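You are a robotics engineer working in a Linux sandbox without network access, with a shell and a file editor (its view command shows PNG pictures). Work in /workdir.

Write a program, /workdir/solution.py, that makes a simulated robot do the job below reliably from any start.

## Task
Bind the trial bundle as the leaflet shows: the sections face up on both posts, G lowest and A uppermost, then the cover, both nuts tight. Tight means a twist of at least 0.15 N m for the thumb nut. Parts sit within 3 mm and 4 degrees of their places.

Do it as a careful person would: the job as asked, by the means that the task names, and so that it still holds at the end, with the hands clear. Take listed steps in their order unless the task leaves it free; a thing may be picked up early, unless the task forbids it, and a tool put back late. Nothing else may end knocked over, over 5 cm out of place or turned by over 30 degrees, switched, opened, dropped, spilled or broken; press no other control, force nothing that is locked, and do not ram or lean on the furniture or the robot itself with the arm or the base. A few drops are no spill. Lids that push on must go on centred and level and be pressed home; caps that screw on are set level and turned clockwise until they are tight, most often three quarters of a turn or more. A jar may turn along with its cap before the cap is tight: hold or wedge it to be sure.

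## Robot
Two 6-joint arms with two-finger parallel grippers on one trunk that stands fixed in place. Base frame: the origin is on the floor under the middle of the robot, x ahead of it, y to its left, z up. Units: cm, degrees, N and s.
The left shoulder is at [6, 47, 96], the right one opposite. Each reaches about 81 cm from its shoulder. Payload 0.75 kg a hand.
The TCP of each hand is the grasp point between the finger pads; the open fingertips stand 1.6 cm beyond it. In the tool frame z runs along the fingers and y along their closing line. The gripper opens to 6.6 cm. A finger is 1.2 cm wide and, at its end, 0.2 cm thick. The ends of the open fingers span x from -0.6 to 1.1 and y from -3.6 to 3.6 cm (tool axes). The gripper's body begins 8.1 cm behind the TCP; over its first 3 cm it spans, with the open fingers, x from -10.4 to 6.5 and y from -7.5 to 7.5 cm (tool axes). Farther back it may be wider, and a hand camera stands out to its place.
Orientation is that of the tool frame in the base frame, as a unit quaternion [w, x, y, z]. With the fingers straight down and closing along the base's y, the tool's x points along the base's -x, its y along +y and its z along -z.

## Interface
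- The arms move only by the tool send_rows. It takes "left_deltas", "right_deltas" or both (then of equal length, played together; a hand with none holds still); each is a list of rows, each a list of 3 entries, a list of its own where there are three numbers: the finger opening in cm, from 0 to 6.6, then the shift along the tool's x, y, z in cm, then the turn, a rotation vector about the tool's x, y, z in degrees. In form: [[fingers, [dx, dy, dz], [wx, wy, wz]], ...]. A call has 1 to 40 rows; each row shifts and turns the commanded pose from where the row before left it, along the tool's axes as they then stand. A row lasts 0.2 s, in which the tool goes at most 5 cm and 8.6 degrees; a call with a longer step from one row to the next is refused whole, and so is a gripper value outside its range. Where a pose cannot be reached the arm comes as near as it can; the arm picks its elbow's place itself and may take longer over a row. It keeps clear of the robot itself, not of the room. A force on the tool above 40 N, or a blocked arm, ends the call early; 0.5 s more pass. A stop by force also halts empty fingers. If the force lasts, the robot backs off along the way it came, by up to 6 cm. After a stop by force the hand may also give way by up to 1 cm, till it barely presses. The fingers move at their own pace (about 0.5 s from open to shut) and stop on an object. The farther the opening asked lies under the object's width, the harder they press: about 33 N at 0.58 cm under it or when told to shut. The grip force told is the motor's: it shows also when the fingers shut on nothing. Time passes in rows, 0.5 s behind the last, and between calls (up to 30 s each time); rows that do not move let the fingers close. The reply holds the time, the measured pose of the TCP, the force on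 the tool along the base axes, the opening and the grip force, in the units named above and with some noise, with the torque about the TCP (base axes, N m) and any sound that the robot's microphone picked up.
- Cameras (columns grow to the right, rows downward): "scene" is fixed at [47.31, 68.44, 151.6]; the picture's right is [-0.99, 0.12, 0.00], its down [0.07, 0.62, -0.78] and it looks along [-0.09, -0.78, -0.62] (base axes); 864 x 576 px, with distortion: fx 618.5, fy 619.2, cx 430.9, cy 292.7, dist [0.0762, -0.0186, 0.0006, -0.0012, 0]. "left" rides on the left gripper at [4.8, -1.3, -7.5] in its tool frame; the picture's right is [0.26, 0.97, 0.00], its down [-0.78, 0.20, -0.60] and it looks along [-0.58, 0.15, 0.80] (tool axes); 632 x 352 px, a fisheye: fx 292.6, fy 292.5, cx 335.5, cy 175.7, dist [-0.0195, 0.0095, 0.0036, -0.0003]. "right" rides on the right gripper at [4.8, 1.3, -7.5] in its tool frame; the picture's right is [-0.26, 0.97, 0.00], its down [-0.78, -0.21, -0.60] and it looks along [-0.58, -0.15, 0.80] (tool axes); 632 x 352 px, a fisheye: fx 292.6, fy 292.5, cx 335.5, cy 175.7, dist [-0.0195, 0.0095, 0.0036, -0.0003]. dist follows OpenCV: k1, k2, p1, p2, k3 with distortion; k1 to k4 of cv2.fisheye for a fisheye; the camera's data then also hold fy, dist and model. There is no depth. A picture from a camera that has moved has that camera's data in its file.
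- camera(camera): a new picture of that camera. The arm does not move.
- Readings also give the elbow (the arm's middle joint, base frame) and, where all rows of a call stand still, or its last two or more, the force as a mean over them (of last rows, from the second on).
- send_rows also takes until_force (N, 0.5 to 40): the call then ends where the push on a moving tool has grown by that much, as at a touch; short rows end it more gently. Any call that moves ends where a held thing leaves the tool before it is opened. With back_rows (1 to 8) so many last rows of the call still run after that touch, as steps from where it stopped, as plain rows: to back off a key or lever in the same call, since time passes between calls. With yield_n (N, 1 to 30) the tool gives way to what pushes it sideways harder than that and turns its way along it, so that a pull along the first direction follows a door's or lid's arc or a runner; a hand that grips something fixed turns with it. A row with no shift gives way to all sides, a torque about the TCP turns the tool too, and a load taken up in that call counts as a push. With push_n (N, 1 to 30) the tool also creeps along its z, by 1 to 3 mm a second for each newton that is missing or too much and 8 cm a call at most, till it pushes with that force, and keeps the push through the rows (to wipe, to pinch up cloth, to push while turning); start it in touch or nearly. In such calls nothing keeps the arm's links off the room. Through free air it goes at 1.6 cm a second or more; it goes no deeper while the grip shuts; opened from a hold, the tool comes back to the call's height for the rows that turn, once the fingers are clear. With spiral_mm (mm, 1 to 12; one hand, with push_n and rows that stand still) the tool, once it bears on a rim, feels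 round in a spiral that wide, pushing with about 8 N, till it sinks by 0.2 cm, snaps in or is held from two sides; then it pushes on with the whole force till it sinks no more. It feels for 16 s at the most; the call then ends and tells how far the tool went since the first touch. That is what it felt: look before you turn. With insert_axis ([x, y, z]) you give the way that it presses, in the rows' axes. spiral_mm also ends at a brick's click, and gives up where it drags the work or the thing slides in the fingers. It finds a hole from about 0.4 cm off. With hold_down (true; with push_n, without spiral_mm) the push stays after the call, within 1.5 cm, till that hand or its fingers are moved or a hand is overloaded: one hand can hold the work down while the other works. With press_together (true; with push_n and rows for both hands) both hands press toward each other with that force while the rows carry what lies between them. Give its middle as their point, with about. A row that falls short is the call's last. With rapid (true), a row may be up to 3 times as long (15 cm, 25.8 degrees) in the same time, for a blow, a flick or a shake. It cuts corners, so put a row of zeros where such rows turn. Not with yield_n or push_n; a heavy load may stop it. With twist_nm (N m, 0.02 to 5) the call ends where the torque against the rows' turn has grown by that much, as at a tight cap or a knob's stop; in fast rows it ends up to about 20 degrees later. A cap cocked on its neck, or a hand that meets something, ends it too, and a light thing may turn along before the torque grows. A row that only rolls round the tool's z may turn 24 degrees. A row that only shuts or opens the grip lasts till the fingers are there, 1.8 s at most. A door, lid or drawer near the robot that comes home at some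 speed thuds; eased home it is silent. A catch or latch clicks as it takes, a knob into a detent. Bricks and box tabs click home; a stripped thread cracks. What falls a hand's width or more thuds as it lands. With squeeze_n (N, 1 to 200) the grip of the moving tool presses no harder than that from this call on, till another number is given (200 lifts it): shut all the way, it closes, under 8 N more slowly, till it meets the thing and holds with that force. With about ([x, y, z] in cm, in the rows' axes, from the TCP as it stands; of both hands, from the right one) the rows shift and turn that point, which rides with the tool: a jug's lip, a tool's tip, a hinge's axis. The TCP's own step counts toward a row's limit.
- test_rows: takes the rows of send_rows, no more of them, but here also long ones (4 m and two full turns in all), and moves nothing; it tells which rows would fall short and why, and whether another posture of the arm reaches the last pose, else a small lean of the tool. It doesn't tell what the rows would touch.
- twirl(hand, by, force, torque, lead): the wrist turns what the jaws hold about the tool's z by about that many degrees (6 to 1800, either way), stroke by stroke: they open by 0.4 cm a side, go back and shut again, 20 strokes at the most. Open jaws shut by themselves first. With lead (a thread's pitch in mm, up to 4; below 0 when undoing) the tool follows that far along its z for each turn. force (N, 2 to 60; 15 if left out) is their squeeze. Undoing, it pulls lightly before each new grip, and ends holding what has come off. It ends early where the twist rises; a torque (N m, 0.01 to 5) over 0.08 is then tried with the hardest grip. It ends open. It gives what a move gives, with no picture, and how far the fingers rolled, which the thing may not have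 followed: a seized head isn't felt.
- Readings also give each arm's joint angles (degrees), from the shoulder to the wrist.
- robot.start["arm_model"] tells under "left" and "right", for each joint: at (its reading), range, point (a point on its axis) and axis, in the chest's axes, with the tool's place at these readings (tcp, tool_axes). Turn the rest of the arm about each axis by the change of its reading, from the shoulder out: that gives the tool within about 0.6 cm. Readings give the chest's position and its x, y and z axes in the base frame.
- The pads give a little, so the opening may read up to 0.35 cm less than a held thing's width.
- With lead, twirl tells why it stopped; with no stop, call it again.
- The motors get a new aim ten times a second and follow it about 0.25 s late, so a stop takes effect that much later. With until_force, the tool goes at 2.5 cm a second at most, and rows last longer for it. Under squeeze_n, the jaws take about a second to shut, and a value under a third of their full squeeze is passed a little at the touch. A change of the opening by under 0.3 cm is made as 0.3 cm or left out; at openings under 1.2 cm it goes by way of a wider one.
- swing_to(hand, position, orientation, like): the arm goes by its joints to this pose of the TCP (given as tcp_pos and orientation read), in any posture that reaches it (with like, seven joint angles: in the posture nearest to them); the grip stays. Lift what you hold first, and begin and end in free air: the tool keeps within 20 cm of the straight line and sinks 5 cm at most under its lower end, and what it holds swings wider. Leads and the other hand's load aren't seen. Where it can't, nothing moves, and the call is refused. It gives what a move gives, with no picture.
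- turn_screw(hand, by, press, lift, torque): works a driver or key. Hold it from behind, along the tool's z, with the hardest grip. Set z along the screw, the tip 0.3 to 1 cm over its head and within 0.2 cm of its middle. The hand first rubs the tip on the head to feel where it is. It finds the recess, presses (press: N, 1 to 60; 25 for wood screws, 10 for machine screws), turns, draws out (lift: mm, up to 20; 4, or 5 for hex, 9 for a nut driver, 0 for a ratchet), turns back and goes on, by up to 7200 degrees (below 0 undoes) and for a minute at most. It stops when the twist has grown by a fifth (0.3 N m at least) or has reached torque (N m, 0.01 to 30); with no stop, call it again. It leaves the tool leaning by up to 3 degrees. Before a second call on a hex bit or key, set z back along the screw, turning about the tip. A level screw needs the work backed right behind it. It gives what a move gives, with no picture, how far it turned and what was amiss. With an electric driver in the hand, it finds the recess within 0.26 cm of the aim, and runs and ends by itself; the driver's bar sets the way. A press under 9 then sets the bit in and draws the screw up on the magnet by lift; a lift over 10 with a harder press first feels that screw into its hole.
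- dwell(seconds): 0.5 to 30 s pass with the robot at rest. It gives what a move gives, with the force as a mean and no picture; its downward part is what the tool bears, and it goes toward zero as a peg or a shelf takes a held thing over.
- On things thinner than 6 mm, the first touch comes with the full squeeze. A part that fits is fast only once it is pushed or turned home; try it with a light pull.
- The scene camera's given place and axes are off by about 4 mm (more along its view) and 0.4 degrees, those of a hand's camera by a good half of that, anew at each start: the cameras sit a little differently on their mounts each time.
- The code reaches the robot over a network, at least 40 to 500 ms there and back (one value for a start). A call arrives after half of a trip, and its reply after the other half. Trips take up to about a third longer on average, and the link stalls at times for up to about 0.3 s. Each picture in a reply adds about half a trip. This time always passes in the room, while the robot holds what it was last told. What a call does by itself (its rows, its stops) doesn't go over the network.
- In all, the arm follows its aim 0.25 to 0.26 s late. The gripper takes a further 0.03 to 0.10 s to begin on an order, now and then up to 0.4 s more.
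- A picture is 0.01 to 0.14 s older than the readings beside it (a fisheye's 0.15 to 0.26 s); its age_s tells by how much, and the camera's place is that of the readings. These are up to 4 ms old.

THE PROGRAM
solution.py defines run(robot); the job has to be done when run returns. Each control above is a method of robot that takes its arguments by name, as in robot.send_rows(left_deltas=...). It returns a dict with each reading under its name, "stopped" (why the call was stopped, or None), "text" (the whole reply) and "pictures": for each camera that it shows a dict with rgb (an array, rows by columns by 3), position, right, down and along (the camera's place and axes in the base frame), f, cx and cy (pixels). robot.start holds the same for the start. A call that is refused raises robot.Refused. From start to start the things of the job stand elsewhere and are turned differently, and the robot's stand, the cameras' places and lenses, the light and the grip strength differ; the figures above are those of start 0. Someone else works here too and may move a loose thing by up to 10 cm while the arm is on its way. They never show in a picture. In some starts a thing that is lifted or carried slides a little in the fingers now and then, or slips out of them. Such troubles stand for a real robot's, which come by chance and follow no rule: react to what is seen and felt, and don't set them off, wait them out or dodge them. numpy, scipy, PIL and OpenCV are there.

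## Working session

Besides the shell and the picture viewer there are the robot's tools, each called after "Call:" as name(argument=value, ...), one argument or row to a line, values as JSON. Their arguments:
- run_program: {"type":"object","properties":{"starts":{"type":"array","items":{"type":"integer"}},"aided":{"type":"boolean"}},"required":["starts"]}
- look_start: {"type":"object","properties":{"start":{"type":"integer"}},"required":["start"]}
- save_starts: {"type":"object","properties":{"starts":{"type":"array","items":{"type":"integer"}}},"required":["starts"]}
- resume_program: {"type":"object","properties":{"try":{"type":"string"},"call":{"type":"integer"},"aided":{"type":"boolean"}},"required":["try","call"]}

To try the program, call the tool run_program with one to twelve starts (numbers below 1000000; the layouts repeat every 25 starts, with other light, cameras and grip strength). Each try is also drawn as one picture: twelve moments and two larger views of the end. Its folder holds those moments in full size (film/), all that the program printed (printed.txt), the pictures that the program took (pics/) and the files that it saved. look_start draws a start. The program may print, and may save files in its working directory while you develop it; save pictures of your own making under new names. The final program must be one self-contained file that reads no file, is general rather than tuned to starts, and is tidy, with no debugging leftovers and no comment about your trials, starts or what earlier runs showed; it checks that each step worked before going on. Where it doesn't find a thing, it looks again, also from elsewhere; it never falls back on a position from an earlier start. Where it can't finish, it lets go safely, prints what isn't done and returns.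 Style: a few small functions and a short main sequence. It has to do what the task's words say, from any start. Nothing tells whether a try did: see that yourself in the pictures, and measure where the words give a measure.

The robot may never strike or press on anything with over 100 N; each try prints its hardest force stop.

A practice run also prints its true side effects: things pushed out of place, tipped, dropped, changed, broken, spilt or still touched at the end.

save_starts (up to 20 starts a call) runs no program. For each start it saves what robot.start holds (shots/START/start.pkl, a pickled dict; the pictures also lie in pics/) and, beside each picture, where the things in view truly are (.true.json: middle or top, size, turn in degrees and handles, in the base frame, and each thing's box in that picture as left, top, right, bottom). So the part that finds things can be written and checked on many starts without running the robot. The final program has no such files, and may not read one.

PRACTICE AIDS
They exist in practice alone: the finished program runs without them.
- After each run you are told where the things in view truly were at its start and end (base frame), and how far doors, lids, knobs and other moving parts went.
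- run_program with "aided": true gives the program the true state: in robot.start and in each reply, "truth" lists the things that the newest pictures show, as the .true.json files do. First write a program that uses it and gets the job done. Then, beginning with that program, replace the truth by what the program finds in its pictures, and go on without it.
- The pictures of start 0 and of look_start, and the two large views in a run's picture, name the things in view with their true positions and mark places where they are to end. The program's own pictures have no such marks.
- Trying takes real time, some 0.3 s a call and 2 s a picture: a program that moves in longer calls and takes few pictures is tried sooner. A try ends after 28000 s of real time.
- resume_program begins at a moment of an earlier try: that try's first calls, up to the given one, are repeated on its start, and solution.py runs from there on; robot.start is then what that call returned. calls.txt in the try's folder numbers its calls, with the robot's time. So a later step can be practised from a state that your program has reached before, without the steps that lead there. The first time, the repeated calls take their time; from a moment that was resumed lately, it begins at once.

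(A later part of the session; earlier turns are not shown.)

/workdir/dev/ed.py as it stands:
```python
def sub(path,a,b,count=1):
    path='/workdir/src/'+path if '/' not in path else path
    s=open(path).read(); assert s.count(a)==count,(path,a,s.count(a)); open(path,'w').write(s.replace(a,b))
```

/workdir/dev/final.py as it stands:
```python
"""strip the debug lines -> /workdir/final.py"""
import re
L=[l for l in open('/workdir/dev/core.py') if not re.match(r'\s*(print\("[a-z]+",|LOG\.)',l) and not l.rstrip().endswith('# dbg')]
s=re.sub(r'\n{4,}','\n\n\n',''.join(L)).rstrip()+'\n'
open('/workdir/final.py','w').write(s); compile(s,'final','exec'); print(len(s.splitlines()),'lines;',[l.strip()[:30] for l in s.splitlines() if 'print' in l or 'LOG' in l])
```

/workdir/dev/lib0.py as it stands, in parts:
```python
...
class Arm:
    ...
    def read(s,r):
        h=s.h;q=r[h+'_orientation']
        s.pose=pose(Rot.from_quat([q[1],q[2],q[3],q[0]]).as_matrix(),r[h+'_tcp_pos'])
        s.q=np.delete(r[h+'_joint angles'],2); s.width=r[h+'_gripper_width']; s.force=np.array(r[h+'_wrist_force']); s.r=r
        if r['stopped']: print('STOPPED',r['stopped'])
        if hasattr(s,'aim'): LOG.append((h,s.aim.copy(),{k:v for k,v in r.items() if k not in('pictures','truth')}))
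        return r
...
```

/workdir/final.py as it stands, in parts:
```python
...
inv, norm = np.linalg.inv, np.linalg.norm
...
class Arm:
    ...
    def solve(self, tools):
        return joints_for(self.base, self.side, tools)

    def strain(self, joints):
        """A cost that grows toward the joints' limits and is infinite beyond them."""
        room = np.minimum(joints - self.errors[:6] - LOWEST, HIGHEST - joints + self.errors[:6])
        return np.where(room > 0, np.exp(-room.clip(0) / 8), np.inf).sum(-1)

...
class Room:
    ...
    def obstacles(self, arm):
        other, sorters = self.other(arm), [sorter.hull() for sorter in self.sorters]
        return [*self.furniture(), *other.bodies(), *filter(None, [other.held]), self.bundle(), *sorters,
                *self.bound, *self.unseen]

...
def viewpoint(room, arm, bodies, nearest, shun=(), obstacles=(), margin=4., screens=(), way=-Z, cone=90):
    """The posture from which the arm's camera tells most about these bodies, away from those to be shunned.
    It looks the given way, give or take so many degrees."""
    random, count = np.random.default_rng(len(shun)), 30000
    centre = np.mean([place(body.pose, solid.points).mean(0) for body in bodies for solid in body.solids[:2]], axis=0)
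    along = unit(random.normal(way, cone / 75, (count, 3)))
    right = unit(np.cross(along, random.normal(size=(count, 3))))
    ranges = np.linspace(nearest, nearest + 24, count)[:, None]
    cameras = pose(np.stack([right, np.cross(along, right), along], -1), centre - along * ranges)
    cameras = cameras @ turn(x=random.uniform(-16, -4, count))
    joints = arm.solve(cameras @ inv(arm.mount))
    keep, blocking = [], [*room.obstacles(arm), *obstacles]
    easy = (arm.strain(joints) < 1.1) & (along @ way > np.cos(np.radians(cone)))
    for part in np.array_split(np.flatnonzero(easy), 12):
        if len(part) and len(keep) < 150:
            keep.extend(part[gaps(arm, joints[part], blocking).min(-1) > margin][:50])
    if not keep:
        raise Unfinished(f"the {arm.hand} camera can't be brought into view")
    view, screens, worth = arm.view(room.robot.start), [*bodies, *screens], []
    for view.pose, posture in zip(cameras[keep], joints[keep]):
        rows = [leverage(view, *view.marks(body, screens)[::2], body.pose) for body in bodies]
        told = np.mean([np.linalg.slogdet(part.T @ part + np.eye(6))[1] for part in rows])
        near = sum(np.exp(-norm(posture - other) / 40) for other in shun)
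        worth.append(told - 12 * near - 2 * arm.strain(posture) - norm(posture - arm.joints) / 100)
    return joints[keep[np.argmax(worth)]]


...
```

```bash
cd /workdir && cat final.py | sed -n 1000,1440p
```

```text
def on_rim(plate, quarter, offset, slant, flip):
    """The tool on a plate's edge, so many quarter turns from the tab edge."""
    half = np.where(quarter % 2, plate.side, (plate.back - plate.front) / 2)
    return plate.middle @ turn(z=90 * quarter) @ shift(1.3 - half, offset) @ turn(z=slant) @ FLAT @ turn(z=flip)


def grasps(room, plate):
    """Poses of the tool on the plate's tab edge, and for each what it costs the right arm to lay the plate by it."""
    offset, slant, flip = (cases := grid(spread(9, 1.5), spread(60, 10), (0, 180)))[abs(cases @ [4, 1, 0]) <= 50].T
    tools = on_rim(plate, 0, offset, slant, flip)
    poses = np.r_[[on_posts(room, plate, height) @ tools for height in (3, depth(room))], way_out(room, plate, tools)]
    joints = room.right.solve(poses)
    clear = gaps(room.right, joints, [room.table, room.stand, *(sorter.hull() for sorter in room.sorters)], 2.7)
    clear = clear.min(-1).reshape(len(poses), -1).min(0)
    body, tips = (distances(place(poses[:2], outline(solids)), [room.bundle()]).min((0, 2))
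                  for solids in (LINKS[2], fingers(plate.thickness)))
    costs = (3 * room.right.strain(joints).max(0) + abs(offset) / 3 + np.maximum(abs(slant) / 40, (slant / 36) ** 2)
             + (2.5 - clear).clip(0) - 2 * tips.clip(None, 0))
    return tools, np.where((clear > .7) & (body > 1.3), costs, np.inf)


def extractions(room, arm, plate, tools):
    """For each grasp: the plate's pose once that arm has drawn it out of its sorter, and what that costs."""
    (aside, swing), part = grid(spread(15, 3), spread(30, 10)).T, np.c_[[.3, .65, 1]]
    rise = 5.5 + part * (12 + 11 * abs(np.sin(np.radians(swing))))
    ways = plate.pose @ shift(-rise, part * aside) @ turn(z=part * swing)
    costs = arm.strain(arm.solve(ways[:, :, None] @ tools)).max(0) + (abs(aside) / 10 + abs(swing) / 15)[:, None]
    joints = arm.solve(plate.pose @ np.array([[np.eye(4)], [shift(-5.5)], [HOVER]]) @ tools)
    others = [other for sorter in room.sorters for other in (sorter, *sorter.plates) if other is not plate]
    clear = gaps(arm, joints[0], [room.table, room.stand, *others], 3.4).min(-1) > .4
    return ways[-1, costs.argmin(0)], np.where(clear, costs.min(0) + arm.strain(joints).max(0), np.inf)


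def hands_apart(tool, tools):
    """How far a hand at each of these poses, or on its way there, stays from one that holds at the given pose."""
    return distances(place(tools @ APPROACH, outline(gripper(4))), [Body(gripper(3), tool)])[..., 0].min(0)


def plan_pick(room, plate):
    """Which arm takes the plate out, by which grasp and to where. The left one hands it over to be laid."""
    tools, laying = grasps(room, plate)
    arm, (ends, costs), usable = room.right, extractions(room, room.right, plate, tools), np.isfinite(laying)
    costs += laying
    if costs.min() > laying.min() + 3:
        left_ends, left_costs = extractions(room, room.left, plate, tools)
        for i in np.flatnonzero(np.isfinite(left_costs)):
            apart = hands_apart(tools[i], tools[usable]) > 2
            left_costs[i] += abs(tools[i, 1, 3]) / 6 + laying[usable][apart].min(initial=np.inf)
        if np.isfinite(left_costs.min()):
            arm, ends, costs = room.left, left_ends, left_costs
    if np.isinf(costs.min()):
        raise Unfinished(f"no arm can bring {plate.name} to the posts")
    return arm, tools[costs.argmin()], ends[costs.argmin()]


def refind(room, sorter):
    """Look at a sorter from the front, wherever it has gone."""
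    tried = []
    for _ in range(3):
        if matched(fit_sorter(front_view(room, sorter, 42, tried, 8), sorter, 11), 50):
            return
    raise Unfinished("a sorter is no longer in sight")


def fills_grip(arm, plate):
    return -.25 < arm.width - plate.thickness < .15 and arm.width > EMPTY


def clasp(arm, plate):
    """Shut the fingers on a plate; tell whether they hold one of its thickness."""
    arm.grip(0)
    if fills_grip(arm, plate):
        arm.held, arm.in_hand = plate, inv(arm.tool) @ plate.pose
    return arm.held is plate


def see_standing(view, sorter, plate):
    """Find a plate that has shifted in its slot."""
    others, foot = [sorter, *(other for other in sorter.plates if other is not plate)], plate.pose
    motions = about(foot, (0, -.8), spread(5, .5), spread(1, .5), [0], spread(12, 3), spread(9, 4.5))
    plate.pose = search(view, [plate], motions, others, .4)[0] @ foot
    met = fit(view, [plate], {plate: within(.7, 3)}, others)
    if not matched(met, 40):
        plate.pose = foot
    return matched(met, 40)


def take_out(room, plate):
    """Draw a plate out of its sorter; give the arm that holds it."""
    sorter, shifted = next(sorter for sorter in room.sorters if plate in sorter.plates), False
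    for attempt in range(6):
        arm, tool, end = plan_pick(room, plate)
        end = inv(plate.pose) @ end
        park(room, room.other(arm))
        arm.grip(6.6)
        travel(room, arm, arm.solve(plate.pose @ HOVER @ tool))
        view = arm.look()
        found = shifted and see_standing(view, sorter, plate)
        if not found:
            met = fit_sorter(view, sorter, 1)
            found = matched(met, 30) or (attempt and met[:, 1].sum() < 60)
        if not found:
            refind(room, sorter)
            shifted = attempt > 0
            continue
        start, shifted = plate.pose, True
        arm.grip(3.4)
        arm.glide(start @ shift(-5.5) @ tool)
        with suppress(Dropped):
            if arm.close_in(start @ tool, 3.3, .3) < 1 and clasp(arm, plate):
                arm.glide(start @ shift(-5.5) @ tool, .35)
        if arm.held and fills_grip(arm, plate):
            sorter.plates.remove(plate)
            arm.glide(start @ end @ tool, .5)
            return arm
        arm.held, plate.pose = None, start
        arm.grip(3.4)
        arm.glide(shift(z=6) @ arm.tool)
    raise Unfinished(f"{plate.name} can't be taken")


def see_held(view, arm, others):
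    """Find in a picture how a plate lies between the pads: as is believed, or else shifted and bent down or up."""
    plate, tool, pads, tries = arm.held, arm.tool, place(inv(arm.in_hand), .5 * Z), []
    plate.pose = believed = tool @ arm.in_hand @ shift(z=pads[2] + plate.thickness / 2)
    view.adapt(plate, others)
    for pitch in None, 0, 4, -4, 8, -8:
        plate.pose = believed
        if pitch is not None:
            motions = about(believed @ shift(*pads), spread(3, .5), spread(3, .5), [0], [0], [pitch], spread(15, 2.5))
            plate.pose = search(view, [plate], motions, others)[0] @ believed
        met = fit(view, [plate], {plate: within((1, 1, .2), (2, 4, 4), pads)}, others)
        tries.append((met[0, 0] + 8 * (pitch is None), met, plate.pose))
        if matched(met, 50, .8):
            break
    _, met, found = max(tries, key=lambda entry: entry[0])
    if matched(met, 50):
        arm.in_hand = inv(tool) @ found
    plate.pose = tool @ arm.in_hand
    return matched(met, 50)


def taking_grasps(room, giver):
    """The few best grasps that a hand leaves free for the other one, and their costs. The left one takes a side."""
    if giver is room.left:
        tools, costs = grasps(room, giver.held)
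    else:
        quarter, offset, slant, flip = grid((1, 3), spread(3, 3), spread(30, 30), (0, 180)).T
        tools, costs = on_rim(giver.held, quarter, offset, slant, flip), abs(offset) / 3 + abs(slant) / 40
    costs[hands_apart(inv(giver.in_hand), tools) < 1.3] = np.inf
    best = np.argsort(costs)[:8]
    return tools[best], costs[best]


def meeting(room, giver):
    """A posture of an arm that offers its plate where the other one can take it."""
    taker, random = room.other(giver), np.random.default_rng(0)
    tools, taking_costs = taking_grasps(room, giver)
    for most in 50, 180, 180:
        bounds = [22, -22, 104, -180, -most, -20], [48, 22, 120, 180, most, 20]
        x, y, z, yaw, swing, lean = random.uniform(*bounds, (8000, 6)).T
        poses = shift(x, y, z) @ turn(z=yaw) @ UPRIGHT @ turn(z=swing) @ turn(y=lean) @ shift(-giver.held.front)
        giving, which = giver.solve(poses @ inv(giver.in_hand)), random.integers(4, size=len(poses))
        taking = taker.solve(poses @ tools[which] @ APPROACH)
        costs = (taking_costs[which] + 2 * giver.strain(giving) + taker.strain(taking).sum(0) + abs(lean) / 60
                 + norm(giving - giver.joints, axis=1) / 200 + abs(taking[0, :, 3]) / 300)
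        for i in np.argsort(costs)[:min(200, np.isfinite(costs).sum())]:
            if (gaps(giver, giving[i], room.obstacles(giver)).min() > 2
                    and gaps(taker, taking[:, i], giver.limbs(giving[i]), 4).min() > 1.3):
                return giving[i]
    raise Unfinished(f"no place to hand {giver.held.name} over")


def hand_over(room, giver):
    taker, plate, tried = room.other(giver), giver.held, []
    travel(room, giver, meeting(room, giver))
    taker.grip(6.6)
    for _ in range(3):
        tried.append(viewpoint(room, taker, [plate], 24, tried, screens=giver.bodies()))
        travel(room, taker, tried[-1])
        if see_held(taker.look(), giver, giver.bodies()):
            break
    else:
        raise Unfinished(f"{plate.name} is not seen in the {giver.hand} hand")
    tools, costs = taking_grasps(room, giver)
    joints = taker.solve(plate.pose @ tools @ APPROACH)
    clear = gaps(taker, joints, giver.bodies(), 4).reshape(len(joints), len(tools), -1).min((0, 2)) > .8
    costs = np.where(clear, costs + 2 * taker.strain(joints).max(0), np.inf)
    if np.isinf(costs.min()):
        raise Unfinished(f"the {taker.hand} hand can't get at {plate.name}")
    tool = plate.pose @ tools[costs.argmin()]
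    taker.grip(4)
    travel(room, taker, joints[-1, costs.argmin()])
    taker.close_in(tool, 3.3)
    if not clasp(taker, plate):
        raise Unfinished(f"the {taker.hand} hand missed {plate.name}")
    giver.held = None
    giver.grip(3)
    giver.glide(giver.tool @ shift(z=-7))
    giver.grip(6.6)
    park(room, giver)


def look_again(arm, first):
    """A new picture from a camera that hasn't been moved since the first one was registered."""
    view = arm.look()
    view.pose = first.pose @ inv(arm.camera(first.read, arm.errors)) @ view.pose
    return view


def watch_posts(room, plate, tried):
    """Bring the plate over the posts and the left camera to a new place where it sees both.
    Give that camera's picture of the jig."""
    left, right = room.left, room.right
    ghost = copy(plate)
    ghost.pose = on_posts(room, plate, 1)
    hand, shown = right.limbs(right.solve(ghost.pose @ inv(right.in_hand))), [ghost, room.posts, room.stack[-1]]
    left.grip(6.6)
    for _ in range(4):
        travel(room, right, right.solve(shift(-4, -6) @ on_posts(room, plate, 16) @ inv(right.in_hand)))
        waiting = [*right.bodies(), plate]
        tried.append(viewpoint(room, left, shown, 16, tried, [ghost, *hand], 4, hand + waiting, cone=53))
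        travel(room, left, tried[-1])
        view = left.look()
        if register(room, view, 3, waiting):
            left.calibrate(view)
            travel(room, right, right.solve(shift(-1.5) @ on_posts(room, plate, 2) @ inv(right.in_hand)))
            if see_held(look_again(left, view), right, right.bodies()):
                return view
    raise Unfinished(f"{plate.name} is not seen over the posts")


def thread(room, plate, first):
    """Guide the plate's holes onto the posts by sight, and well down them; tell whether they went on."""
    arm = room.right

    def holes():
        if not any(see_held(look_again(room.left, first), arm, arm.bodies()) for _ in range(2)):
            return np.full((2, 3), np.inf)
        return place(inv(room.jig.pose) @ plate.pose, POSTS - plate.thickness * Z) - POSTS - POST_TOP * Z

    def tool_at(height, x=0., y=0.):
        return shift(x, y) @ on_posts(room, plate, height) @ inv(arm.in_hand)

    for sweep in 0, .12, .24:
        for _ in range(3):
            arm.settle(tool_at(.5), .08, point=arm.in_hand[:3, 3])
            if arm.halt or norm(holes()[:, :2], axis=1).max() < .14:
                break
        if arm.halt:
            break
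        path = [tool_at(.3 - i / 20, sweep * np.cos(i * np.pi / 4), sweep * np.sin(i * np.pi / 4)) for i in range(17)]
        arm.follow(arm.solve(np.array([*path, tool_at(-1.2)])), .06)
        height = holes()[:, 2].max()
        if height < -.4:
            arm.follow([arm.solve(shift(z=min(0, depth(room) - height)) @ arm.tool)], .06)
            if holes()[:, 2].max() < -.8:
                return True
        sight = first.pose[:3, 3] - place(room.jig.pose, POST_TOP * Z)
        first.pose = shift(*-sight * (height + .1).clip(-.15, .4) / sight[2]) @ first.pose
    arm.glide(tool_at(3), .2)
    return False


def lies_flat(room, plate, first):
    view, screens = look_again(room.left, first), room.right.bodies()
    plate.pose = rest = room.jig.pose @ shift(z=room.height + plate.thickness)
    view.adapt(plate, screens)
    met = fit(view, [plate], {plate: within((.05, .05, .5), 2)}, screens)
    miss, plate.pose = twist(inv(rest) @ plate.pose), rest
    return matched(met, 50) and norm(miss[:2]) < .6 and miss[2] < .4


def press_down(room, spot):
    """Rub and push a plate that hangs on the posts down with the shut fingertips."""
    arm, away = room.right, room.right.joints
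    tools = spot @ pinch(*grid(np.arange(0, 360, 15), spread(40, 10)).T)
    tool = tools[np.argmin(effort(arm, arm.solve(tools)) + tools[:, 2, 2] + 9 * (room_around(room, arm, tools) < 1))]
    over = shift(z=POST_TOP + 2 - room.height) @ tool
    travel(room, arm, arm.solve(over))
    arm.grip(0)
    arm.follow(arm.solve(between(arm.tool, shift(z=-.5) @ tool, 4)), .15, until_force=10)
    arm.rub_down(15)
    arm.glide(over)
    travel(room, arm, away)


def leave_flat(room, plate, first):
    """Let the threaded plate down, and see to it that it lies flat."""
    arm = room.right
    arm.held = None
    for tool, wider in zip(way_out(room, plate, inv(arm.in_hand)[None])[:, 0], (LET_GO, LET_GO + .8)):
        arm.grip(plate.thickness + wider)
        arm.glide(tool, .4)
    spots = [(-.4, 0), (0, -1.5), (0, 1.5), (-1.5, 0)]
    while not lies_flat(room, plate, first):
        if not spots:
            raise Unfinished(f"{plate.name} doesn't lie flat on the posts")
        press_down(room, plate.pose @ shift(*spots.pop(0)))


def put_on(room, plate):
    tried = []
    while not thread(room, plate, first := watch_posts(room, plate, tried)):
        if len(tried) > 4:
            raise Unfinished(f"{plate.name} doesn't go onto the posts")
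    leave_flat(room, plate, first)
    room.stack.append(plate)
# ---------------------------------------------------------------- a plate that has fallen

def evolve(cost, low, high):
    """Search for the case between these bounds that costs least; give its cost, followed by the case."""
    random = np.random.default_rng(0)
    cases = random.uniform(low, high, (2500, len(low)))
    for scale in np.geomspace(.1, .003, 16):
        costs = cost(*cases.T)
        best = cases[np.argsort(costs)[:15]]
        steps = random.normal(0, scale, (210, len(low))) * np.subtract(high, low)
        cases = np.r_[best, best.repeat(14, 0) + steps].clip(low, high)
    return costs.min(), *best[0]


def likeness(view, plate, frames):
    """For each pose of a plate, how well and how squarely the picture shows its face."""
    dots = place(plate.middle @ turn(z=6), grid(spread(10, 1.4), spread(13, 1.4), [0]))
    inside = distances(dots[:, None], [Body(plate.solids[:1])])[:, 0] < 0
    label = (abs(dots[:, 0] + 8) < 2.7) & (abs(dots[:, 1]) < 7)
    pixels = view.project(place(frames, dots))
    paint, white = (sample(view.share(name), pixels) * view.holds(pixels) for name in (plate.paint, "white"))
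    facing = unit(place(inv(frames), view.pose[:3, 3]))[:, 2].clip(0)
    return (paint @ (2 * inside - 1 - label) + white @ (1.3 * label - .3 * inside)) / inside.sum() * np.tanh(3 * facing)


def spot_fallen(views, plate, x, y):
    """Find roughly how a plate lies or leans near a place; give how well the pictures show it."""
    def frames(dx, dy, height, lean, toward, yaw):
        turned = turn(z=toward) @ turn(y=120 * lean ** 2) @ turn(z=yaw - toward) @ inv(plate.middle)
        lowest = place(turned, plate.solids[0].points)[..., 2].min(-1)
        return shift(x + dx, y + dy, TABLE + np.maximum(height, 0) - lowest) @ turned

    def cost(*case):
        return -np.mean([likeness(view, plate, frames(*case)) for view in views], axis=0)

    best = min(evolve(cost, [-22, -22, -11, lean, -270, yaw], [22, 22, 11, lean + .5, 270, yaw + 100])
               for lean, yaw in product((.1, .5), (0, 90, 180, 270)))
    plate.pose = frames(*best[1:])
    return -best[0]


def find_fallen(room, plate):
    """Look from several sides at the table round the place where a plate was last."""
    (x, y), tried, views = (plate.pose @ plate.middle)[:2, 3], [], []
    arm, ghost = room.left if y > 0 else room.right, copy(plate)
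    ghost.pose = below = shift(x, y, BOARD) @ inv(plate.middle)
    park(room, room.other(arm))
    arm.grip(6.6)
    for _ in range(9):
        tried.append(viewpoint(room, arm, [ghost], 30, tried[-2:], margin=6, screens=room.screens(arm), cone=50))
        travel(room, arm, tried[-1])
        views.append(arm.look())
        ghost.pose = below if spot_fallen(views[-3:], plate, x, y) < .2 or len(views) < 2 else plate.pose
        free = {plate: within(1, 5, plate.middle[:3, 3])}
        mets = [fit(view, [plate], free, room.screens(arm), (20, 16, 12, 10, 8, 6, 4, 3, 2, 2)) for view in views[-2:]]
        if sum(matched(met, 80, .6) for met in mets) > 1:
            return
    raise Unfinished(f"{plate.name} has fallen and is not found")


def scoop(plate, quarter, offset, slant, flip, pitch, roll, rise):
    """The opened tool round a plate's edge, turned out of the plate's plane."""
    return on_rim(plate, quarter, offset, slant, flip) @ shift(0, rise, .6) @ turn(pitch, 0, roll) @ shift(z=-.9)


def plan_scoop(room, arm, plate):
    """The best way for an arm to get a finger under an edge of a fallen plate: its cost, followed by the case."""
    def cost(*case):
        quarter, offset, slant, _, pitch, roll, _ = case
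        tools = plate.pose @ scoop(plate, *case) @ APPROACH
        joints = arm.solve(np.r_[tools, shift(z=16) @ tools[:1]])
        clear = gaps(arm, joints[:3], [*room.obstacles(arm), plate], 3.4).min(-1).reshape(3, -1).min(0)
        return (arm.strain(joints).max(0) + 30 * (.5 - clear).clip(0) - 2 * clear + (pitch / 25) ** 2 + (roll / 12) ** 2
                + abs(slant) / 60 + abs(offset) / 8 + (arm is room.right) + 9 * (quarter == 0) * (abs(offset) < 8))

    return min(evolve(cost, [quarter, -reach, -60, flip, -45, -20, -1], [quarter, reach, 60, flip, 45, 20, 1])
               for (quarter, reach), flip in product(enumerate((9, 6, 9, 6)), (0, 180)))


def retrieve(room, plate):
    """Take a fallen plate up by an edge that stands clear, and bring it into the left hand."""
    for _ in range(3):
        find_fallen(room, plate)
        for arm in room.left, room.right:
            park(room, arm)
        plans = {arm: plan_scoop(room, arm, plate) for arm in (room.left, room.right)}
        arm = min(plans, key=plans.get)
        cost, *case = plans[arm]
        if cost > 15:
            break
        tool, room.unseen = plate.pose @ scoop(plate, *case), [plate]
        arm.grip(3.4)
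        travel(room, arm, arm.solve(tool @ APPROACH[-1, 0]))
        room.unseen = []
        arm.close_in(tool, 3)
        arm.grip(0)
        arm.glide(shift(z=16) @ tool, .25)
        if fills_grip(arm, plate):
            arm.held, arm.in_hand = plate, inv(on_rim(plate, *case[:4]))
            if arm is room.right:
                hand_over(room, arm)
            return room.left
        arm.grip(6.6)
    raise Unfinished(f"{plate.name} has fallen and can't be taken up")


def lay(room, plate):
    """Bring a plate from its sorter, or from where it falls on the way, onto the posts."""
    for fetch in take_out, retrieve, retrieve, retrieve:
        with suppress(Dropped):
            if fetch(room, plate) is room.left:
                hand_over(room, room.left)
            return put_on(room, plate)
    raise Unfinished(f"{plate.name} keeps falling")


# ---------------------------------------------------------------- the nuts

NUT_OPENING = 3.5
HANDY = 1.5  # the greatest effort at which a nut is brought to its post
TIGHT = .15  # N m
RUN_DOWN = 1950  # a nut turns freely by at least so many degrees before it meets the cover
KEPT_OUT = Body([box((-40, 18.6), (-90, 90), (78, 84.2))])
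# The parts of the table round the jig that are searched for nuts, one after another.
LOOKOUTS = [[(-20, -14), (-19, 0), (-20, 14)], [(-14, -16), (-6, -16), (1, -16)], [(-14, 16), (-6, 16), (1, 16)],
            [(-16, -8), (-16, 0), (-16, 8)], [(-28, -12), (-28, 0), (-28, 12)], [(-11, -4), (-11, 4)],
            [(-25, -25), (-10, -25)], [(-25, 25), (-10, 25)]]


def pinch(yaw, tilt, roll=0.):
    """The tool on a standing nut, turned about the nut's axis and leaning, with its tips just off the ground."""
    lean = np.radians(tilt)
```

```bash
cd /workdir && cat final.py | sed -n 1440,1842p
```

```text
    lean = np.radians(tilt)
    height = .35 + .55 * np.cos(lean) + .7 * abs(np.sin(lean))
    return shift(z=height) @ turn(z=yaw) @ turn(x=roll) @ turn(y=180 + tilt) @ shift(z=-1.05)


def effort(arm, joints):
    """A cost for fine work, which a stretched arm does badly."""
    return arm.strain(joints) + ((52 - joints[..., 2]) / 14).clip(0) ** 2


def room_around(room, arm, tools):
    """How far a hand at these poses stays from all but the ground under its fingertips, and how far it is read
    to stay from the zone round the stand that the controller keeps it out of."""
    joints = arm.solve(tools).reshape(-1, 6)
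    others = [body for body in room.obstacles(arm) if body is not room.table and body.pose is not room.jig.pose]
    hand = outline(gripper(NUT_OPENING))
    upper = place(tools.reshape(-1, 4, 4), hand[hand[:, 2] < -2])
    read = place(links(arm.shoulder, arm.side, joints - arm.errors[:6])[2], hand)
    clear = np.c_[gaps(arm, joints, others, NUT_OPENING), distances(upper, [room.table, room.bundle()]),
                  distances(read, [KEPT_OUT])]
    return clear.min(-1).reshape(tools.shape[:-2])


def spot_nuts(room, view):
    """The places, on the table or on the cover, where the picture shows small brass discs."""
    xs, ys = np.arange(-38, 9, .25), spread(42, .25)
    feet = grid(xs, ys, [TABLE - BOARD])
    hidden = ~view.clear(place(room.jig.pose, feet + Z), [room.bundle()])
    feet[hidden & (abs(feet[:, 0] + 6.2) < 7.7) & (abs(feet[:, 1]) < 10.8), 2] = room.height
    feet = place(room.jig.pose, feet).reshape(len(xs), len(ys), 3)
    points = feet + .8 * Z
    sight = unit(points - view.pose[:3, 3])
    side = unit(np.cross(Z, sight))
    ways = [np.cos(angle) * side + np.sin(angle) * np.cross(sight, side) for angle in np.radians(np.arange(0, 360, 45))]
    red, green, blue = cv2.split(cv2.GaussianBlur(view.rgb, (0, 0), 1))
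    brass = (9 * (3 * green - red - 2 * blue) / (red + green + blue + .03) - 1.25).clip(0, 1)
    inside, around = (np.mean([sample(brass, view.project(points + radius * way)) for way in ways], axis=0)
                      for radius in (.6, 1.7))
    score = cv2.GaussianBlur(inside - 1.3 * around, (0, 0), 1)
    peaks = np.flatnonzero((score == cv2.dilate(score, np.ones((13, 13)))) & (score > .2))
    peaks = peaks[np.argsort(-score.flat[peaks])]
    feet, points, sight = (each.reshape(-1, 3)[peaks] for each in (feet, points, sight))
    screens = [room.bundle(), *room.sorters, *room.furniture()]
    taken = [Nut(room.jig.pose @ shift(*post + z * Z)) for post in POSTS for z in (room.height, POST_TOP - .5)]
    shown = view.sees(points, screens) & view.clear(points + 5 * sight, taken) if len(peaks) else []
    return [shift(*foot) for foot in feet[shown][:4]]


def see_nut(room, view, frames, doubt):
    """The nut that fits a picture best, starting from each of these poses, of which the first is the likeliest.
    None if the fit is poor."""
    nuts, screens = [Nut(frame) for frame in frames], [room.bundle(), room.stand, *room.sorters]
    for nut in nuts:
        nut.met = fit(view, [nut], {nut: doubt}, screens, (8, 6, 4, 3, 2, 2))[0]
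    best = max(nuts, key=lambda nut: nut.met @ (2, -1) + 5 * (nut is nuts[0]))
    return best if matched(best.met, 16, .6) else None


def nuts_in(room, view, axis=Z):
    """The loose nuts that a picture shows, each in the stance that fits best; in doubt, with the given axis."""
    for foot in spot_nuts(room, view):
        nuts, sight = [], unit(foot[:3, 3] - view.pose[:3, 3])
        ways = unit(np.cross(Z, sight)), unit(sight * [1, 1, 0]) / sight[2]  # equally long in the picture
        for stance in STANCES:
            up = abs(stance[2, :3])
            steps = (0, -.4, .4, -.8, .8) if up[2] > .5 else (0, -.5, .5)
            starts = shift(*(grid(steps, steps) @ ways).T) @ foot @ stance
            nuts.append(see_nut(room, view, starts, within(.6 - .45 * up, .5 + 25 * up)))
        if any(nuts):
            yield max(filter(None, nuts), key=lambda nut: nut.met @ (2, -1) + 5 * (nut.pose[:3, 2] @ axis > .9))


def find_nut(room):
    arm, tried = room.right, []
    park(room, room.left)
    arm.grip(6.6)
    for spots in LOOKOUTS * 2:
        ghosts = [Nut(room.jig.pose @ shift(x, y, TABLE - BOARD)) for x, y in spots]
        screens = [room.bundle(), room.stand, *room.sorters]
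        tried.append(viewpoint(room, arm, ghosts, 24, tried, screens=screens, cone=50))
        travel(room, arm, tried[-1])
        view = arm.look()
        if register(room, exact := copy(view), 3, room.bound):
            arm.calibrate(view := exact)
        for nut in nuts_in(room, view):
            return Nut(nut.foot)
    raise Unfinished("a nut is not found")


def placings(arm, tools, frame):
    """For each way of holding a nut: the best turn at which to bring it to that frame, and what this costs."""
    frames = frame @ turn(z=np.arange(0, 360, 15))
    joints = arm.solve(frames[:, None] @ tools)
    costs = effort(arm, joints) + abs(joints[..., 5]) / 300
    return frames[costs.argmin(0)], costs.min(0)


def plan_pinch(room, arm, nut, post, shun):
    """The pose of an arm's tool on a loose nut that leaves most room and, if it can, also suits the post; and its cost.
    A nut that has fallen over is taken across its disc, and as far as may be from its top."""
    random, most, axis = np.random.default_rng(0), np.array([np.inf, 57, 10]), nut.pose[:3, 2]
    cases = random.uniform([0, -50, -10], [360, 50, 10], (2500, 3))
    cases[:, 2] *= random.random(2500) ** 3
    for scale in 6, 3, 1.5, .7, 0:
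        tools = pinch(*cases.T)
        poses = nut.foot @ tools @ APPROACH
        clear = room_around(room, arm, poses).min(0)
        costs = (effort(arm, arm.solve(poses)).max(0) + 2 * (1.8 - clear).clip(0) ** 2 - 20 * clear.clip(None, 0)
                 + abs(cases[:, 2]) / 6 + abs(cases[:, 1]) / 60
                 + sum(2 * np.exp(-2 * norm(tools - other, axis=(1, 2))) for other in shun)
                 + (placings(arm, tools, post)[1].clip(0, HANDY) if arm is room.right else 2.5))
        if axis[2] < .5:
            costs += 15 * abs(tools[:, :3, 1] @ axis) + 10 * (tools[:, :3, 2] @ axis + 1.4 * axis[2] + .8)
        best = np.argsort(costs)[:30]
        cases = np.r_[cases[best], cases[best].repeat(10, 0) + random.normal(0, scale, (300, 3))].clip(-most, most)
    return costs[best[0]], arm, tools[best[0]]


def squared(tool, nut):
    """How a nut lies in the hand once the pads have centred it and squared it up."""
    seen = inv(tool) @ nut.pose @ shift(z=DISC)
    return shift(seen[0, 3], 0, seen[2, 3]) @ turn(y=np.degrees(np.arctan2(seen[0, 2], seen[2, 2]))) @ shift(z=-DISC)


def slide(room, sorter, way):
    """Take an empty sorter by the walls of a middle slot and slide it along the table."""
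    arm = room.left if sorter.pose[1, 3] > room.jig.pose[1, 3] else room.right
    slot, yaw, tilt = grid((-2.75, 2.75), (0, 180), spread(30, 10)).T
    tools = sorter.pose @ shift(0, slot, 3.2) @ pinch(yaw, tilt)
    tool = tools[np.argmin(effort(arm, arm.solve(np.array([tools, shift(*way) @ tools]))).sum(0) + abs(tilt) / 60)]
    park(room, room.other(arm))
    travel(room, arm, arm.solve(tool @ APPROACH[-1, 0]))
    arm.grip(4.4)
    arm.close_in(tool, 2, .4)
    arm.grip(0, 15)
    if arm.width > 1:
        arm.glide(shift(*way + .2 * Z) @ tool, .3)
        sorter.move(shift(*way))
        sorter.aside = sorter.aside + way
    arm.grip(4.4)
    arm.glide(arm.tool @ APPROACH[-1, 0])
    park(room, arm)


def choose_pinch(room, nut, post, shun):
    """The arm that takes a nut and its tool's pose on it: the right one, unless the left gets at it much better.
    A sorter that is in the way of both is slid aside."""
    for _ in range(3):
        plans = [plan_pinch(room, room.right, nut, post, shun)]
        if plans[0][0] > 4:
            park(room, room.right)
            plans.append(plan_pinch(room, room.left, nut, post, shun))
        cost, arm, tool = min(plans, key=lambda plan: plan[0])
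        near = [sorter for sorter in room.sorters
                if distances(nut.pose[None, :3, 3], [sorter]) < 8 and not sorter.aside.any()]
        if cost < 8 or not near:
            break
        slide(room, near[0], 8 * unit((near[0].pose - nut.pose)[:3, 3] * [1, 1, 0]))
    if cost > 40:
        raise Unfinished("no hand can get at a nut")
    park(room, room.other(arm))
    return arm, tool


def pick_nut(room, nut, post):
    """Take a nut up, from its last known place if there is one; give the arm and the pose of its tool on the nut."""
    tried = []
    for attempt in range(12):
        aimed = nut or find_nut(room)
        arm, tool = choose_pinch(room, aimed, post, tried[1:])
        travel(room, arm, arm.solve(aimed.foot @ tool @ APPROACH[-1, 0]))
        arm.grip(NUT_OPENING)
        seen = nuts_in(room, arm.look(), aimed.pose[:3, 2])
        nut = min(seen, key=lambda each: norm(each.foot - aimed.foot), default=None)
        if not nut or norm(nut.foot - aimed.foot) > 1.5 or nut.pose[:3, 2] @ aimed.pose[:3, 2] < .97:
            tried.append(tool)
            continue
        if arm.close_in(nut.foot @ tool, 1.5) < .35 + .1 * (attempt - len(tried)):
            arm.grip(0)
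        if abs(arm.width - 2 * NUT_RADIUS) < .4:
            arm.held, arm.in_hand = copy(nut), squared(arm.tool, nut)
        else:
            arm.grip(NUT_OPENING)
        with suppress(Dropped):
            arm.glide(shift(z=.5) @ arm.tool @ APPROACH[-1, 0], .4)
        if arm.held:
            return arm, tool
    raise Unfinished("a nut can't be taken up")


def see_held_nut(room, arm, view):
    slips = about(arm.tool @ shift(z=1.05), (0, -.4, .4), [0], (0, -.4, .4, -.8), [0], (0, -12, 12, -24, 24), [0])
    if seen := see_nut(room, view, slips @ arm.held.pose, within((.3, .2, .3), (2, 6, .1), DISC * Z)):
        arm.held.pose, arm.in_hand = seen.pose, inv(arm.tool) @ seen.pose
    return seen


def stays_behind(arm):
    """Pull the nut up with the lightest grip; tell whether the fingers come away without it."""
    with suppress(Dropped):
        arm.grip(0, 1)
        arm.glide(shift(z=3) @ arm.tool, .1)
        arm.grip(0)
    return not arm.held


def release_nut(arm):
    arm.held = None
    arm.grip(NUT_OPENING)
    arm.glide(arm.tool @ APPROACH[-1, 0])


def resting_place(room, arm):
    """Where a hand can stand its nut so that the right one gets at it with ease: on the cover or before the jig.
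    A nut that had fallen over is turned as far as may be, so that it topples upright."""
    spots = [[-8, 0, room.height]] if arm is room.right else grid((-28, -25, -22), spread(21, 3), [TABLE - BOARD])
    leans = [inv(Nut(lean).foot) @ lean for lean in turn(y=spread(100 * (arm.held.pose[2, 2] < .5), 10))]
    frames = room.jig.pose @ shift(*np.transpose(spots))[:, None] @ turn(z=np.arange(0, 360, 15))
    frames = (frames[:, :, None] @ leans).reshape(-1, 4, 4)
    frames = frames[np.argsort(effort(arm, arm.solve(frames @ inv(arm.in_hand))))[:1500]]
    tools, crowding = frames @ inv(arm.in_hand), [room.stand, *room.sorters]
    clear = room_around(room, arm, tools)
    costs = effort(arm, arm.solve(tools)) + (2 - clear).clip(0) ** 2 + 20 * (.5 - clear).clip(0) - 10 * frames[:, 2, 2]
    costs += (9 - distances(frames[:, None, :3, 3] + 5 * Z, crowding).min(-1)).clip(0) / 2
    return frames[np.argmin(costs + norm(frames[:, :3, 3] - room.right.shoulder[:3, 3], axis=1) / 20)]


def rest_nut(room, arm):
    """Stand the held nut down, to take it anew from there."""
    nut, frame = arm.held, resting_place(room, arm)
    travel(room, arm, arm.solve(shift(z=3) @ frame @ inv(arm.in_hand)))
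    see_held_nut(room, arm, arm.look())
    arm.settle(shift(z=.3) @ frame @ inv(arm.in_hand), .4, point=arm.in_hand[:3, 3])
    arm.glide(shift(z=frame[2, 3] - .1 - nut.pose[2, 3]) @ arm.tool, .07)
    release_nut(arm)
    park(room, room.left)
    return Nut(Nut(frame).foot)


def sight_post(room, view, post, others):
    """Where a post's tip is for the right arm, from a picture of its own camera."""
    tries = []
    for start in shift(*grid((0, -.6, .6), (0, -.6, .6)).T):
        moved, cover, posts = copy(view), copy(room.stack[-1]), copy(room.posts)
        moved.pose = start @ view.pose
        free = {moved: within(.35, 1, place(inv(view.pose), post[:3, 3])),
                cover: within((.1, .1, .03), .3), posts: within((.1, .1, .01), .2)}
        met = fit(moved, [cover, posts, room.jig], free, [*others, *room.bound], (14, 14, 10, 8, 6, 4, 3, 2))
        seen = place(view.pose @ inv(moved.pose) @ posts.pose @ inv(room.posts.pose), post[:3, 3])
        tries.append(((1, 3, 0) @ met @ (2, -1), seen))
        if matched(met[0], 40, .65) and matched(met[1], 10, .75):
            break
    return max(tries, key=lambda entry: entry[0])[1]


def seat_nut(room, post):
    """Put the held nut on a post by sight and let go of it; tell whether it went on."""
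    arm, nut = room.right, room.right.held
    for attempt in range(3):
        (frame,), (cost,) = placings(arm, inv(arm.in_hand)[None], post)
        if attempt and cost > HANDY:
            break
        tool = frame @ inv(arm.in_hand)
        travel(room, arm, arm.solve(shift(z=4) @ tool))
        arm.glide(shift(*Z - unit(tool[:3, 0] * [1, 1, 0])) @ tool)
        view = arm.look()
        if not see_held_nut(room, arm, view) or (attempt and nut.pose[2, 2] < np.cos(np.radians(7))):
            break
        tip = sight_post(room, view, post, [nut])
        arm.settle(pose(frame[:3, :3], tip + .45 * Z) @ inv(arm.in_hand), .07, point=arm.in_hand[:3, 3])
        arm.glide(shift(z=tip[2] - .8 - nut.pose[2, 3]) @ arm.tool, .07)
        slid_on = nut.pose[2, 3] < tip[2] - .55
        arm.rub_down(8)
        seen_on = see_held_nut(room, arm, arm.look()) and nut.pose[2, 3] < tip[2] - .55
        if (slid_on and seen_on) or stays_behind(arm):
            release_nut(arm)
            return True
    return False


def plan_strokes(room, foot):
    """The tool's poses on a nut, 5 degrees apart, in the longest clockwise stroke that needs little lean."""
    arm, yaws, best = room.right, np.arange(720, 0, -5), (0,)
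    for tilt in np.arange(0, -45, -4):
        tools = foot @ pinch(yaws, tilt)
        good = (effort(arm, arm.solve(tools)) < .5) & (room_around(room, arm, tools) > 1.2)
        for run in np.split(np.arange(len(yaws)), np.flatnonzero(np.diff(good)) + 1):
            if good[run[0]] and min(len(run), 60) + tilt / 5 > best[0]:
                best = min(len(run), 60) + tilt / 5, pinch(yaws[run[:60]], tilt)
    if not best[0]:
        raise Unfinished("the right hand can't turn a nut on its post")
    return best[1]


def stroke(arm, tools, careful_from):
    """Turn the gripped nut through these poses; from the given one on in short steps, till it is well tight or the
    pads slip. Give how many poses were passed, the greatest twist felt, and whether the pads slipped."""
    done, felt, narrowest, across = 0, 0, arm.width, (inv(tools[0]) @ arm.tool)[0, 3]
    while done < len(tools) - 1:
        path = tools[done + 1:max(done + 3, careful_from) + 1]
        went, done = arm.follow(arm.solve(path)), done + len(path)
        felt = max(felt, arm.reply["right_torque"] @ arm.told[:3, 2] / arm.told[2, 2])
        drift, narrowest = (inv(tools[done]) @ arm.tool)[0, 3] - across, min(narrowest, arm.width)
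        slipped = not went or abs(drift) > .55 or arm.width > narrowest + .08 or arm.width < 1.92
        if slipped or felt > well_tight(tools[0]):
            break
    return done, felt, slipped


def well_tight(tool):
    """The twist to be felt on a tight nut: more with a leaning tool, which also feels other loads."""
    return 2 * TIGHT + .1 * norm(tool[:2, 2])


def find_on_post(room, post, tool, turned):
    """Look at the nut on a post, turned on by so many degrees; give where it will stand once it is tight, or None."""
    arm, sunk = room.right, .45 * min(1, turned / RUN_DOWN)
    starts = shift(*grid((0, -.4, .4), (0, -.4, .4), [-.65 - sunk]).T) @ post
    travel(room, arm, arm.solve(shift(z=2.8) @ post @ tool))
    arm.glide(shift(z=.8) @ post @ tool)
    if nut := see_nut(room, arm.look(), starts, within(.4, .5)):
        return shift(*nut.pose[:3, 3] - (.45 - sunk) * Z)


def screw_down(room, post):
    """Turn a nut clockwise, stroke by stroke, till it is well tight or the hardest grip can do no more,
    and a new grip soon finds the same. Tell whether it got tight."""
    arm, seat, turned, tight = room.right, shift(z=room.height - POST_TOP) @ post, 0, False
    tools = plan_strokes(room, seat)
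    for _ in range(4):
        foot = find_on_post(room, post, tools[0], turned)
        while foot is not None and turned < 2 * RUN_DOWN:
            arm.settle(foot @ tools[0], .25)
            arm.grip(0)
            if abs(arm.width - 2 * NUT_RADIUS) > .4:
                break
            pressed = shift(z=-.3 * (turned < RUN_DOWN / 3)) @ foot  # till the thread has taken
            done, felt, slipped = stroke(arm, pressed @ tools, 0 if tight else (RUN_DOWN - turned) // 5)
            turned += 5 * done
            was_tight, tight = tight, felt > (TIGHT if slipped else well_tight(tools[0]))
            if tight and was_tight and 5 * done <= 90 and turned > RUN_DOWN:
                room.bound.append(Nut(seat))
                release_nut(arm)
                return True
            arm.grip(NUT_OPENING)
            arm.follow(arm.solve(shift(z=1.5) @ foot @ tools[done::-1]))
        release_nut(arm)
    return False


def bind(room, post):
    """Put a nut on the post whose tip has this pose, and tighten it."""
    nut = None
    for _ in range(10):
        try:
            arm, tool = pick_nut(room, nut, post)
            handy = abs(tool[2, 1]) < .07 and tool[2, 2] < -.85 and placings(arm, tool[None], post)[1][0] < HANDY
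            if not (arm is room.right and arm.held.pose[2, 2] > .5 and (nut or handy) and seat_nut(room, post)):
                nut = rest_nut(room, arm)
            elif screw_down(room, post):
                return
            else:
                nut = None
        except Dropped:
            nut = None
    raise Unfinished("a nut is not tight")


# ---------------------------------------------------------------- the job

def let_go(room, arm):
    """Lower what the hand still holds till it rests on something, and draw the hand back."""
    with suppress(Unfinished):
        if arm.held:
            down = between(arm.tool, shift(z=TABLE - arm.tool[2, 3]) @ arm.tool, 12)
            arm.follow(arm.solve(down), .15, until_force=12)
            arm.glide(shift(z=1.5) @ arm.tool)
    arm.held = None
    arm.grip(max(arm.opening, NUT_OPENING))
    arm.glide(arm.tool @ APPROACH[-1, 0])
    with suppress(Unfinished):
        park(room, arm)


def run(robot):
    room = Room(robot)
    try:
        survey(room)
        for plate in room.plates:
            lay(room, plate)
        park(room, room.left)
        for post in POSTS:
            bind(room, room.jig.pose @ shift(*post + POST_TOP * Z))
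        for sorter in room.sorters:
            if sorter.aside.any():
                slide(room, sorter, -sorter.aside)
        print("The bundle is bound.")
    except (Unfinished, robot.Refused) as reason:
        left_over = [plate.name for plate in room.plates if plate not in room.stack] + ["a nut"] * (2 - len(room.bound))
        print(f"Stopped, as {reason}. Not in place: {', '.join(left_over)}.")
    for arm in room.right, room.left:
        with suppress(robot.Refused):
            let_go(room, arm)
```

```bash
cd /workdir && cat dev/build.sh && cat dev/final.py && ls runs | tail -12 && sed -n 125,134p runs/068_start3/calls.txt | cut -c1-400; tail -c 200 src/70_plates.py | od -c | tail -5; tail -c 100 src/60_survey.py | od -c | tail -3
```

```text
#!/bin/bash
cd /workdir && cat src/[0-9]*.py > dev/core.py
"""strip the debug lines -> /workdir/final.py"""
import re
L=[l for l in open('/workdir/dev/core.py') if not re.match(r'\s*(print\("[a-z]+",|LOG\.)',l) and not l.rstrip().endswith('# dbg')]
s=re.sub(r'\n{4,}','\n\n\n',''.join(L)).rstrip()+'\n'
open('/workdir/final.py','w').write(s); compile(s,'final','exec'); print(len(s.splitlines()),'lines;',[l.strip()[:30] for l in s.splitlines() if 'print' in l or 'LOG' in l])
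060_start685
060_start686
062_start680
063_start680
064_start677
065_start677
066_start677
067_start677
068_start13
068_start2
068_start3
068_start6
125 269.4 s swing_to
126 276.4 s send_rows
127 277.6 s dwell
128 277.9 s camera
129 282.5 s swing_to
130 286.5 s send_rows
131 287.9 s send_rows
132 288.8 s swing_to
133 291.6 s send_rows
134 293.1 s send_rows
0000220   e   _   f   l   a   t   (   r   o   o   m   ,       p   l   a
0000240   t   e   ,       f   i   r   s   t   )  \n                   r
0000260   o   o   m   .   s   t   a   c   k   .   a   p   p   e   n   d
0000300   (   p   l   a   t   e   )  \n
0000310
0000120   i   n   d   _   s   o   r   t   e   r   s   (   r   o   o   m
0000140   )  \n  \n  \n
0000144
```

```bash
cd /workdir && ls runs/068_start3 | head -20; grep -n -i "reach" runs/068_start3/printed.txt | cut -c1-600 | head; sed -n 1,60p dev/sol_main.py | head -5; grep -n "def load" -A14 dev/rig.py | head -60
```

```text
calls.txt
ck_dropD.pkl
ck_dropE.pkl
ck_dropF.pkl
ck_dropG.pkl
ck_survey.pkl
film
film.png
fit009_register.jpg
fit013_register.jpg
fit017_register.jpg
fit022_register.jpg
fit028_register.jpg
fit032_register.jpg
fit036_register.jpg
fit040_fit_sorter.jpg
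fit046_fit_sorter.jpg
fit050_fit_sorter.jpg
fit105_fit_sorter.jpg
fit140_fit_sorter.jpg
2:F 119 ([28.8, -27.2, 75.2], 174) FAIL 130 Unfinished('the right arm was stopped on its way: out of reach')
import sys; sys.path.insert(0,'/workdir/dev')
import os; os.environ['OMP_NUM_THREADS']=os.environ['OPENBLAS_NUM_THREADS']='1'
from rig import *
def run(robot):
    room=begin(robot)
33:def load(robot,path):
34-    room,n,start=pickle.load(open('/workdir/'+path,'rb')); r=Spy(robot); r.n=n; r.start=start; room.robot=room.left.robot=room.right.robot=r; ROOM[0]=room
35-    room.stand=Room(r).stand; [a.__dict__.setdefault('squeeze',200) for a in(room.left,room.right)]; room.__dict__.setdefault('bound',[])
36-    return room
37-_look=core.Arm.look
38-def look(arm):
39-    v=_look(arm); room=ROOM[0]
40-    bare(room,lambda r:pickle.dump((room,arm.hand,v.lens,v.fingers,v.pose,v.read,r.truth),open(f'look{r.n:03d}.pkl','wb')))
41-    return v
42-core.Arm.look=look
43-def relook(path):
44-    room,hand,lens,fingers,p,read,truth=pickle.load(open('/workdir/'+path,'rb')); v=View(lens,fingers); v.pose,v.read=p,read
45-    return room,getattr(room,hand),v,truth
46-_fit=core.fit
47-def logged(view,shown,free,others=(),*a):
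--
77:def load_look(robot,d,n):
78-    start=load(robot,f'{d}/ck_survey.pkl').robot; start.n=n; room=relook(f'{d}/look{n:03d}.pkl')[0]
79-    room.robot=room.left.robot=room.right.robot=start; ROOM[0]=room; return room
```

```bash
cd /workdir && cat > solution.py <<'E'
def run(robot):
    print(robot.start["text"][:1500])
E
```

```text
(no output)
```

Call:
resume_program(
  try="068_start3",
  call=130,
)

```text
start 3: the program ran to its end; ended at 287 s after 0 calls; force stops 0; side effects: none; picture: runs/069_start3/film.png
truly, at the start (base frame, cm): costs section middle [48.0, 15.0, 83.5], turned 158.0 degrees; exhibits section middle [38.7, -34.0, 83.5], turned 30.0 degrees; letters section middle [52.1, 25.2, 83.5], turned 158.0 degrees; reports section middle [44.2, -43.5, 83.5], turned 30.0 degrees; statements section middle [46.0, 9.9, 83.5], turned 158.0 degrees; orders section middle [41.4, -38.8, 83.5], turned 30.0 degrees; pleadings section middle [50.1, 20.1, 83.5], turned 158.0 degrees; front cover middle [47.0, -48.3, 83.1], turned 30.0 degrees; thumb nut middle [31.6, -20.9, 74.6], turned 79.0 degrees; thumb nut middle [45.0, -0.3, 74.6], turned 115.0 degrees; paper sorter middle [49.0, 17.6, 76.5], turned -112.0 degrees; back board middle [48.5, -15.0, 82.7], turned -90.0 degrees
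truly, at the end (base frame, cm): costs section middle [47.7, 15.1, 83.5], turned 158.0 degrees; exhibits section middle [28.8, -27.2, 75.2], turned 26.0 degrees; letters section middle [52.1, 25.2, 83.5], turned 158.0 degrees; reports section middle [44.2, -43.5, 83.5], turned 30.0 degrees; statements section middle [46.0, 9.9, 83.5], turned 158.0 degrees; orders section middle [41.4, -38.8, 83.5], turned 30.0 degrees; pleadings section middle [50.1, 20.1, 83.5], turned 158.0 degrees; front cover middle [47.0, -48.3, 83.1], turned 30.0 degrees; thumb nut middle [45.0, -0.3, 74.6], turned 115.0 degrees; paper sorter middle [42.8, -41.2, 76.5], turned -60.0 degrees
clock: 286.5
left_tcp_pos: [26.64, 46.71, 120.74]
left_orientation: [0.188, 0.033, 0.982, 0.003]
left_wrist_force: [-0.8, 0.1, 3.7]
left_torque: [0.0, 0.22, 0.04]
left_gripper_width: 6.55
left_grasp_force: 0.0
left_joint angles: [0.6, -35.3, 0.0, 94.5, 0.2, 99.1, -3.3]
left_elbow: [-6.5, 47.11, 123.9]
right_tcp_pos: [14.53, -42.97, 94.32]
right_orientation: [-0.295, 0.187, 0.933, -0.083]
right_wrist_force: [1.9, -0.2, 1.7]
right_torque: [-0.02, -0.17, 0.01]
right_gripper_width: 6.59
right_grasp_force: 0.0
right_joint angles: [13.7, -20.3, 0.0, 141.8, 5.4, 93.9, 35.0]
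right_elbow: [1.28, -48.1, 126.19]
right hand out of reach, approached as far as the arm can: row 16 (row 16: the arm would meet the robot's body; short by 0.5 cm and 6.0 degrees)
right joints allow a turn about the tool's z of: [0.0, -110.0]
chest position: [0.0, 0.0, 96.01]
chest axes: [[1.0, 0.0, 0.0], [0.0, 1.0, 0.0], [0.0, 0.0, 1.0]]
```

```bash
cd /workdir && cat > /tmp/e.py <<'E'
import sys; sys.path.insert(0,'dev')
from ed import sub
sub('src/50_room.py','''    joints = arm.solve(cameras @ inv(arm.mount))
    keep, blocking = [], [*room.obstacles(arm), *obstacles]
    easy = (arm.strain(joints) < 1.1) & (along @ way > np.cos(np.radians(cone)))
''','''    joints = arm.solve(tools := cameras @ inv(arm.mount))
    keep, blocking = [], [*room.obstacles(arm), *obstacles]
    easy = (arm.strain(joints) < 1.1) & (along @ way > np.cos(np.radians(cone)))
    easy &= norm((tools - arm.shoulder)[:, :3, 3], axis=1) > 16
''')
s=open('src/70_plates.py').read().rstrip()+'\n\n\n'; open('src/70_plates.py','w').write(s)
E
cat dev/ed.py; python3 /tmp/e.py && dev/build.sh && python3 dev/final.py && awk 'length>120' final.py; python3 -m pyflakes final.py 2>&1 | head; python3 -m pycodestyle --max-line-length=120 final.py 2>&1 | head -5; cp final.py solution.py; cp final.py keep/final_070.py; cp -r src keep/src_070
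```

```text
def sub(path,a,b,count=1):
    path='/workdir/src/'+path if '/' not in path else path
    s=open(path).read(); assert s.count(a)==count,(path,a,s.count(a)); open(path,'w').write(s.replace(a,b))
1845 lines; ['print("The bundle is bound.")', 'print(f"Stopped, as {reason}. ']
python3.13: No module named pyflakes
python3.13: No module named pycodestyle
```

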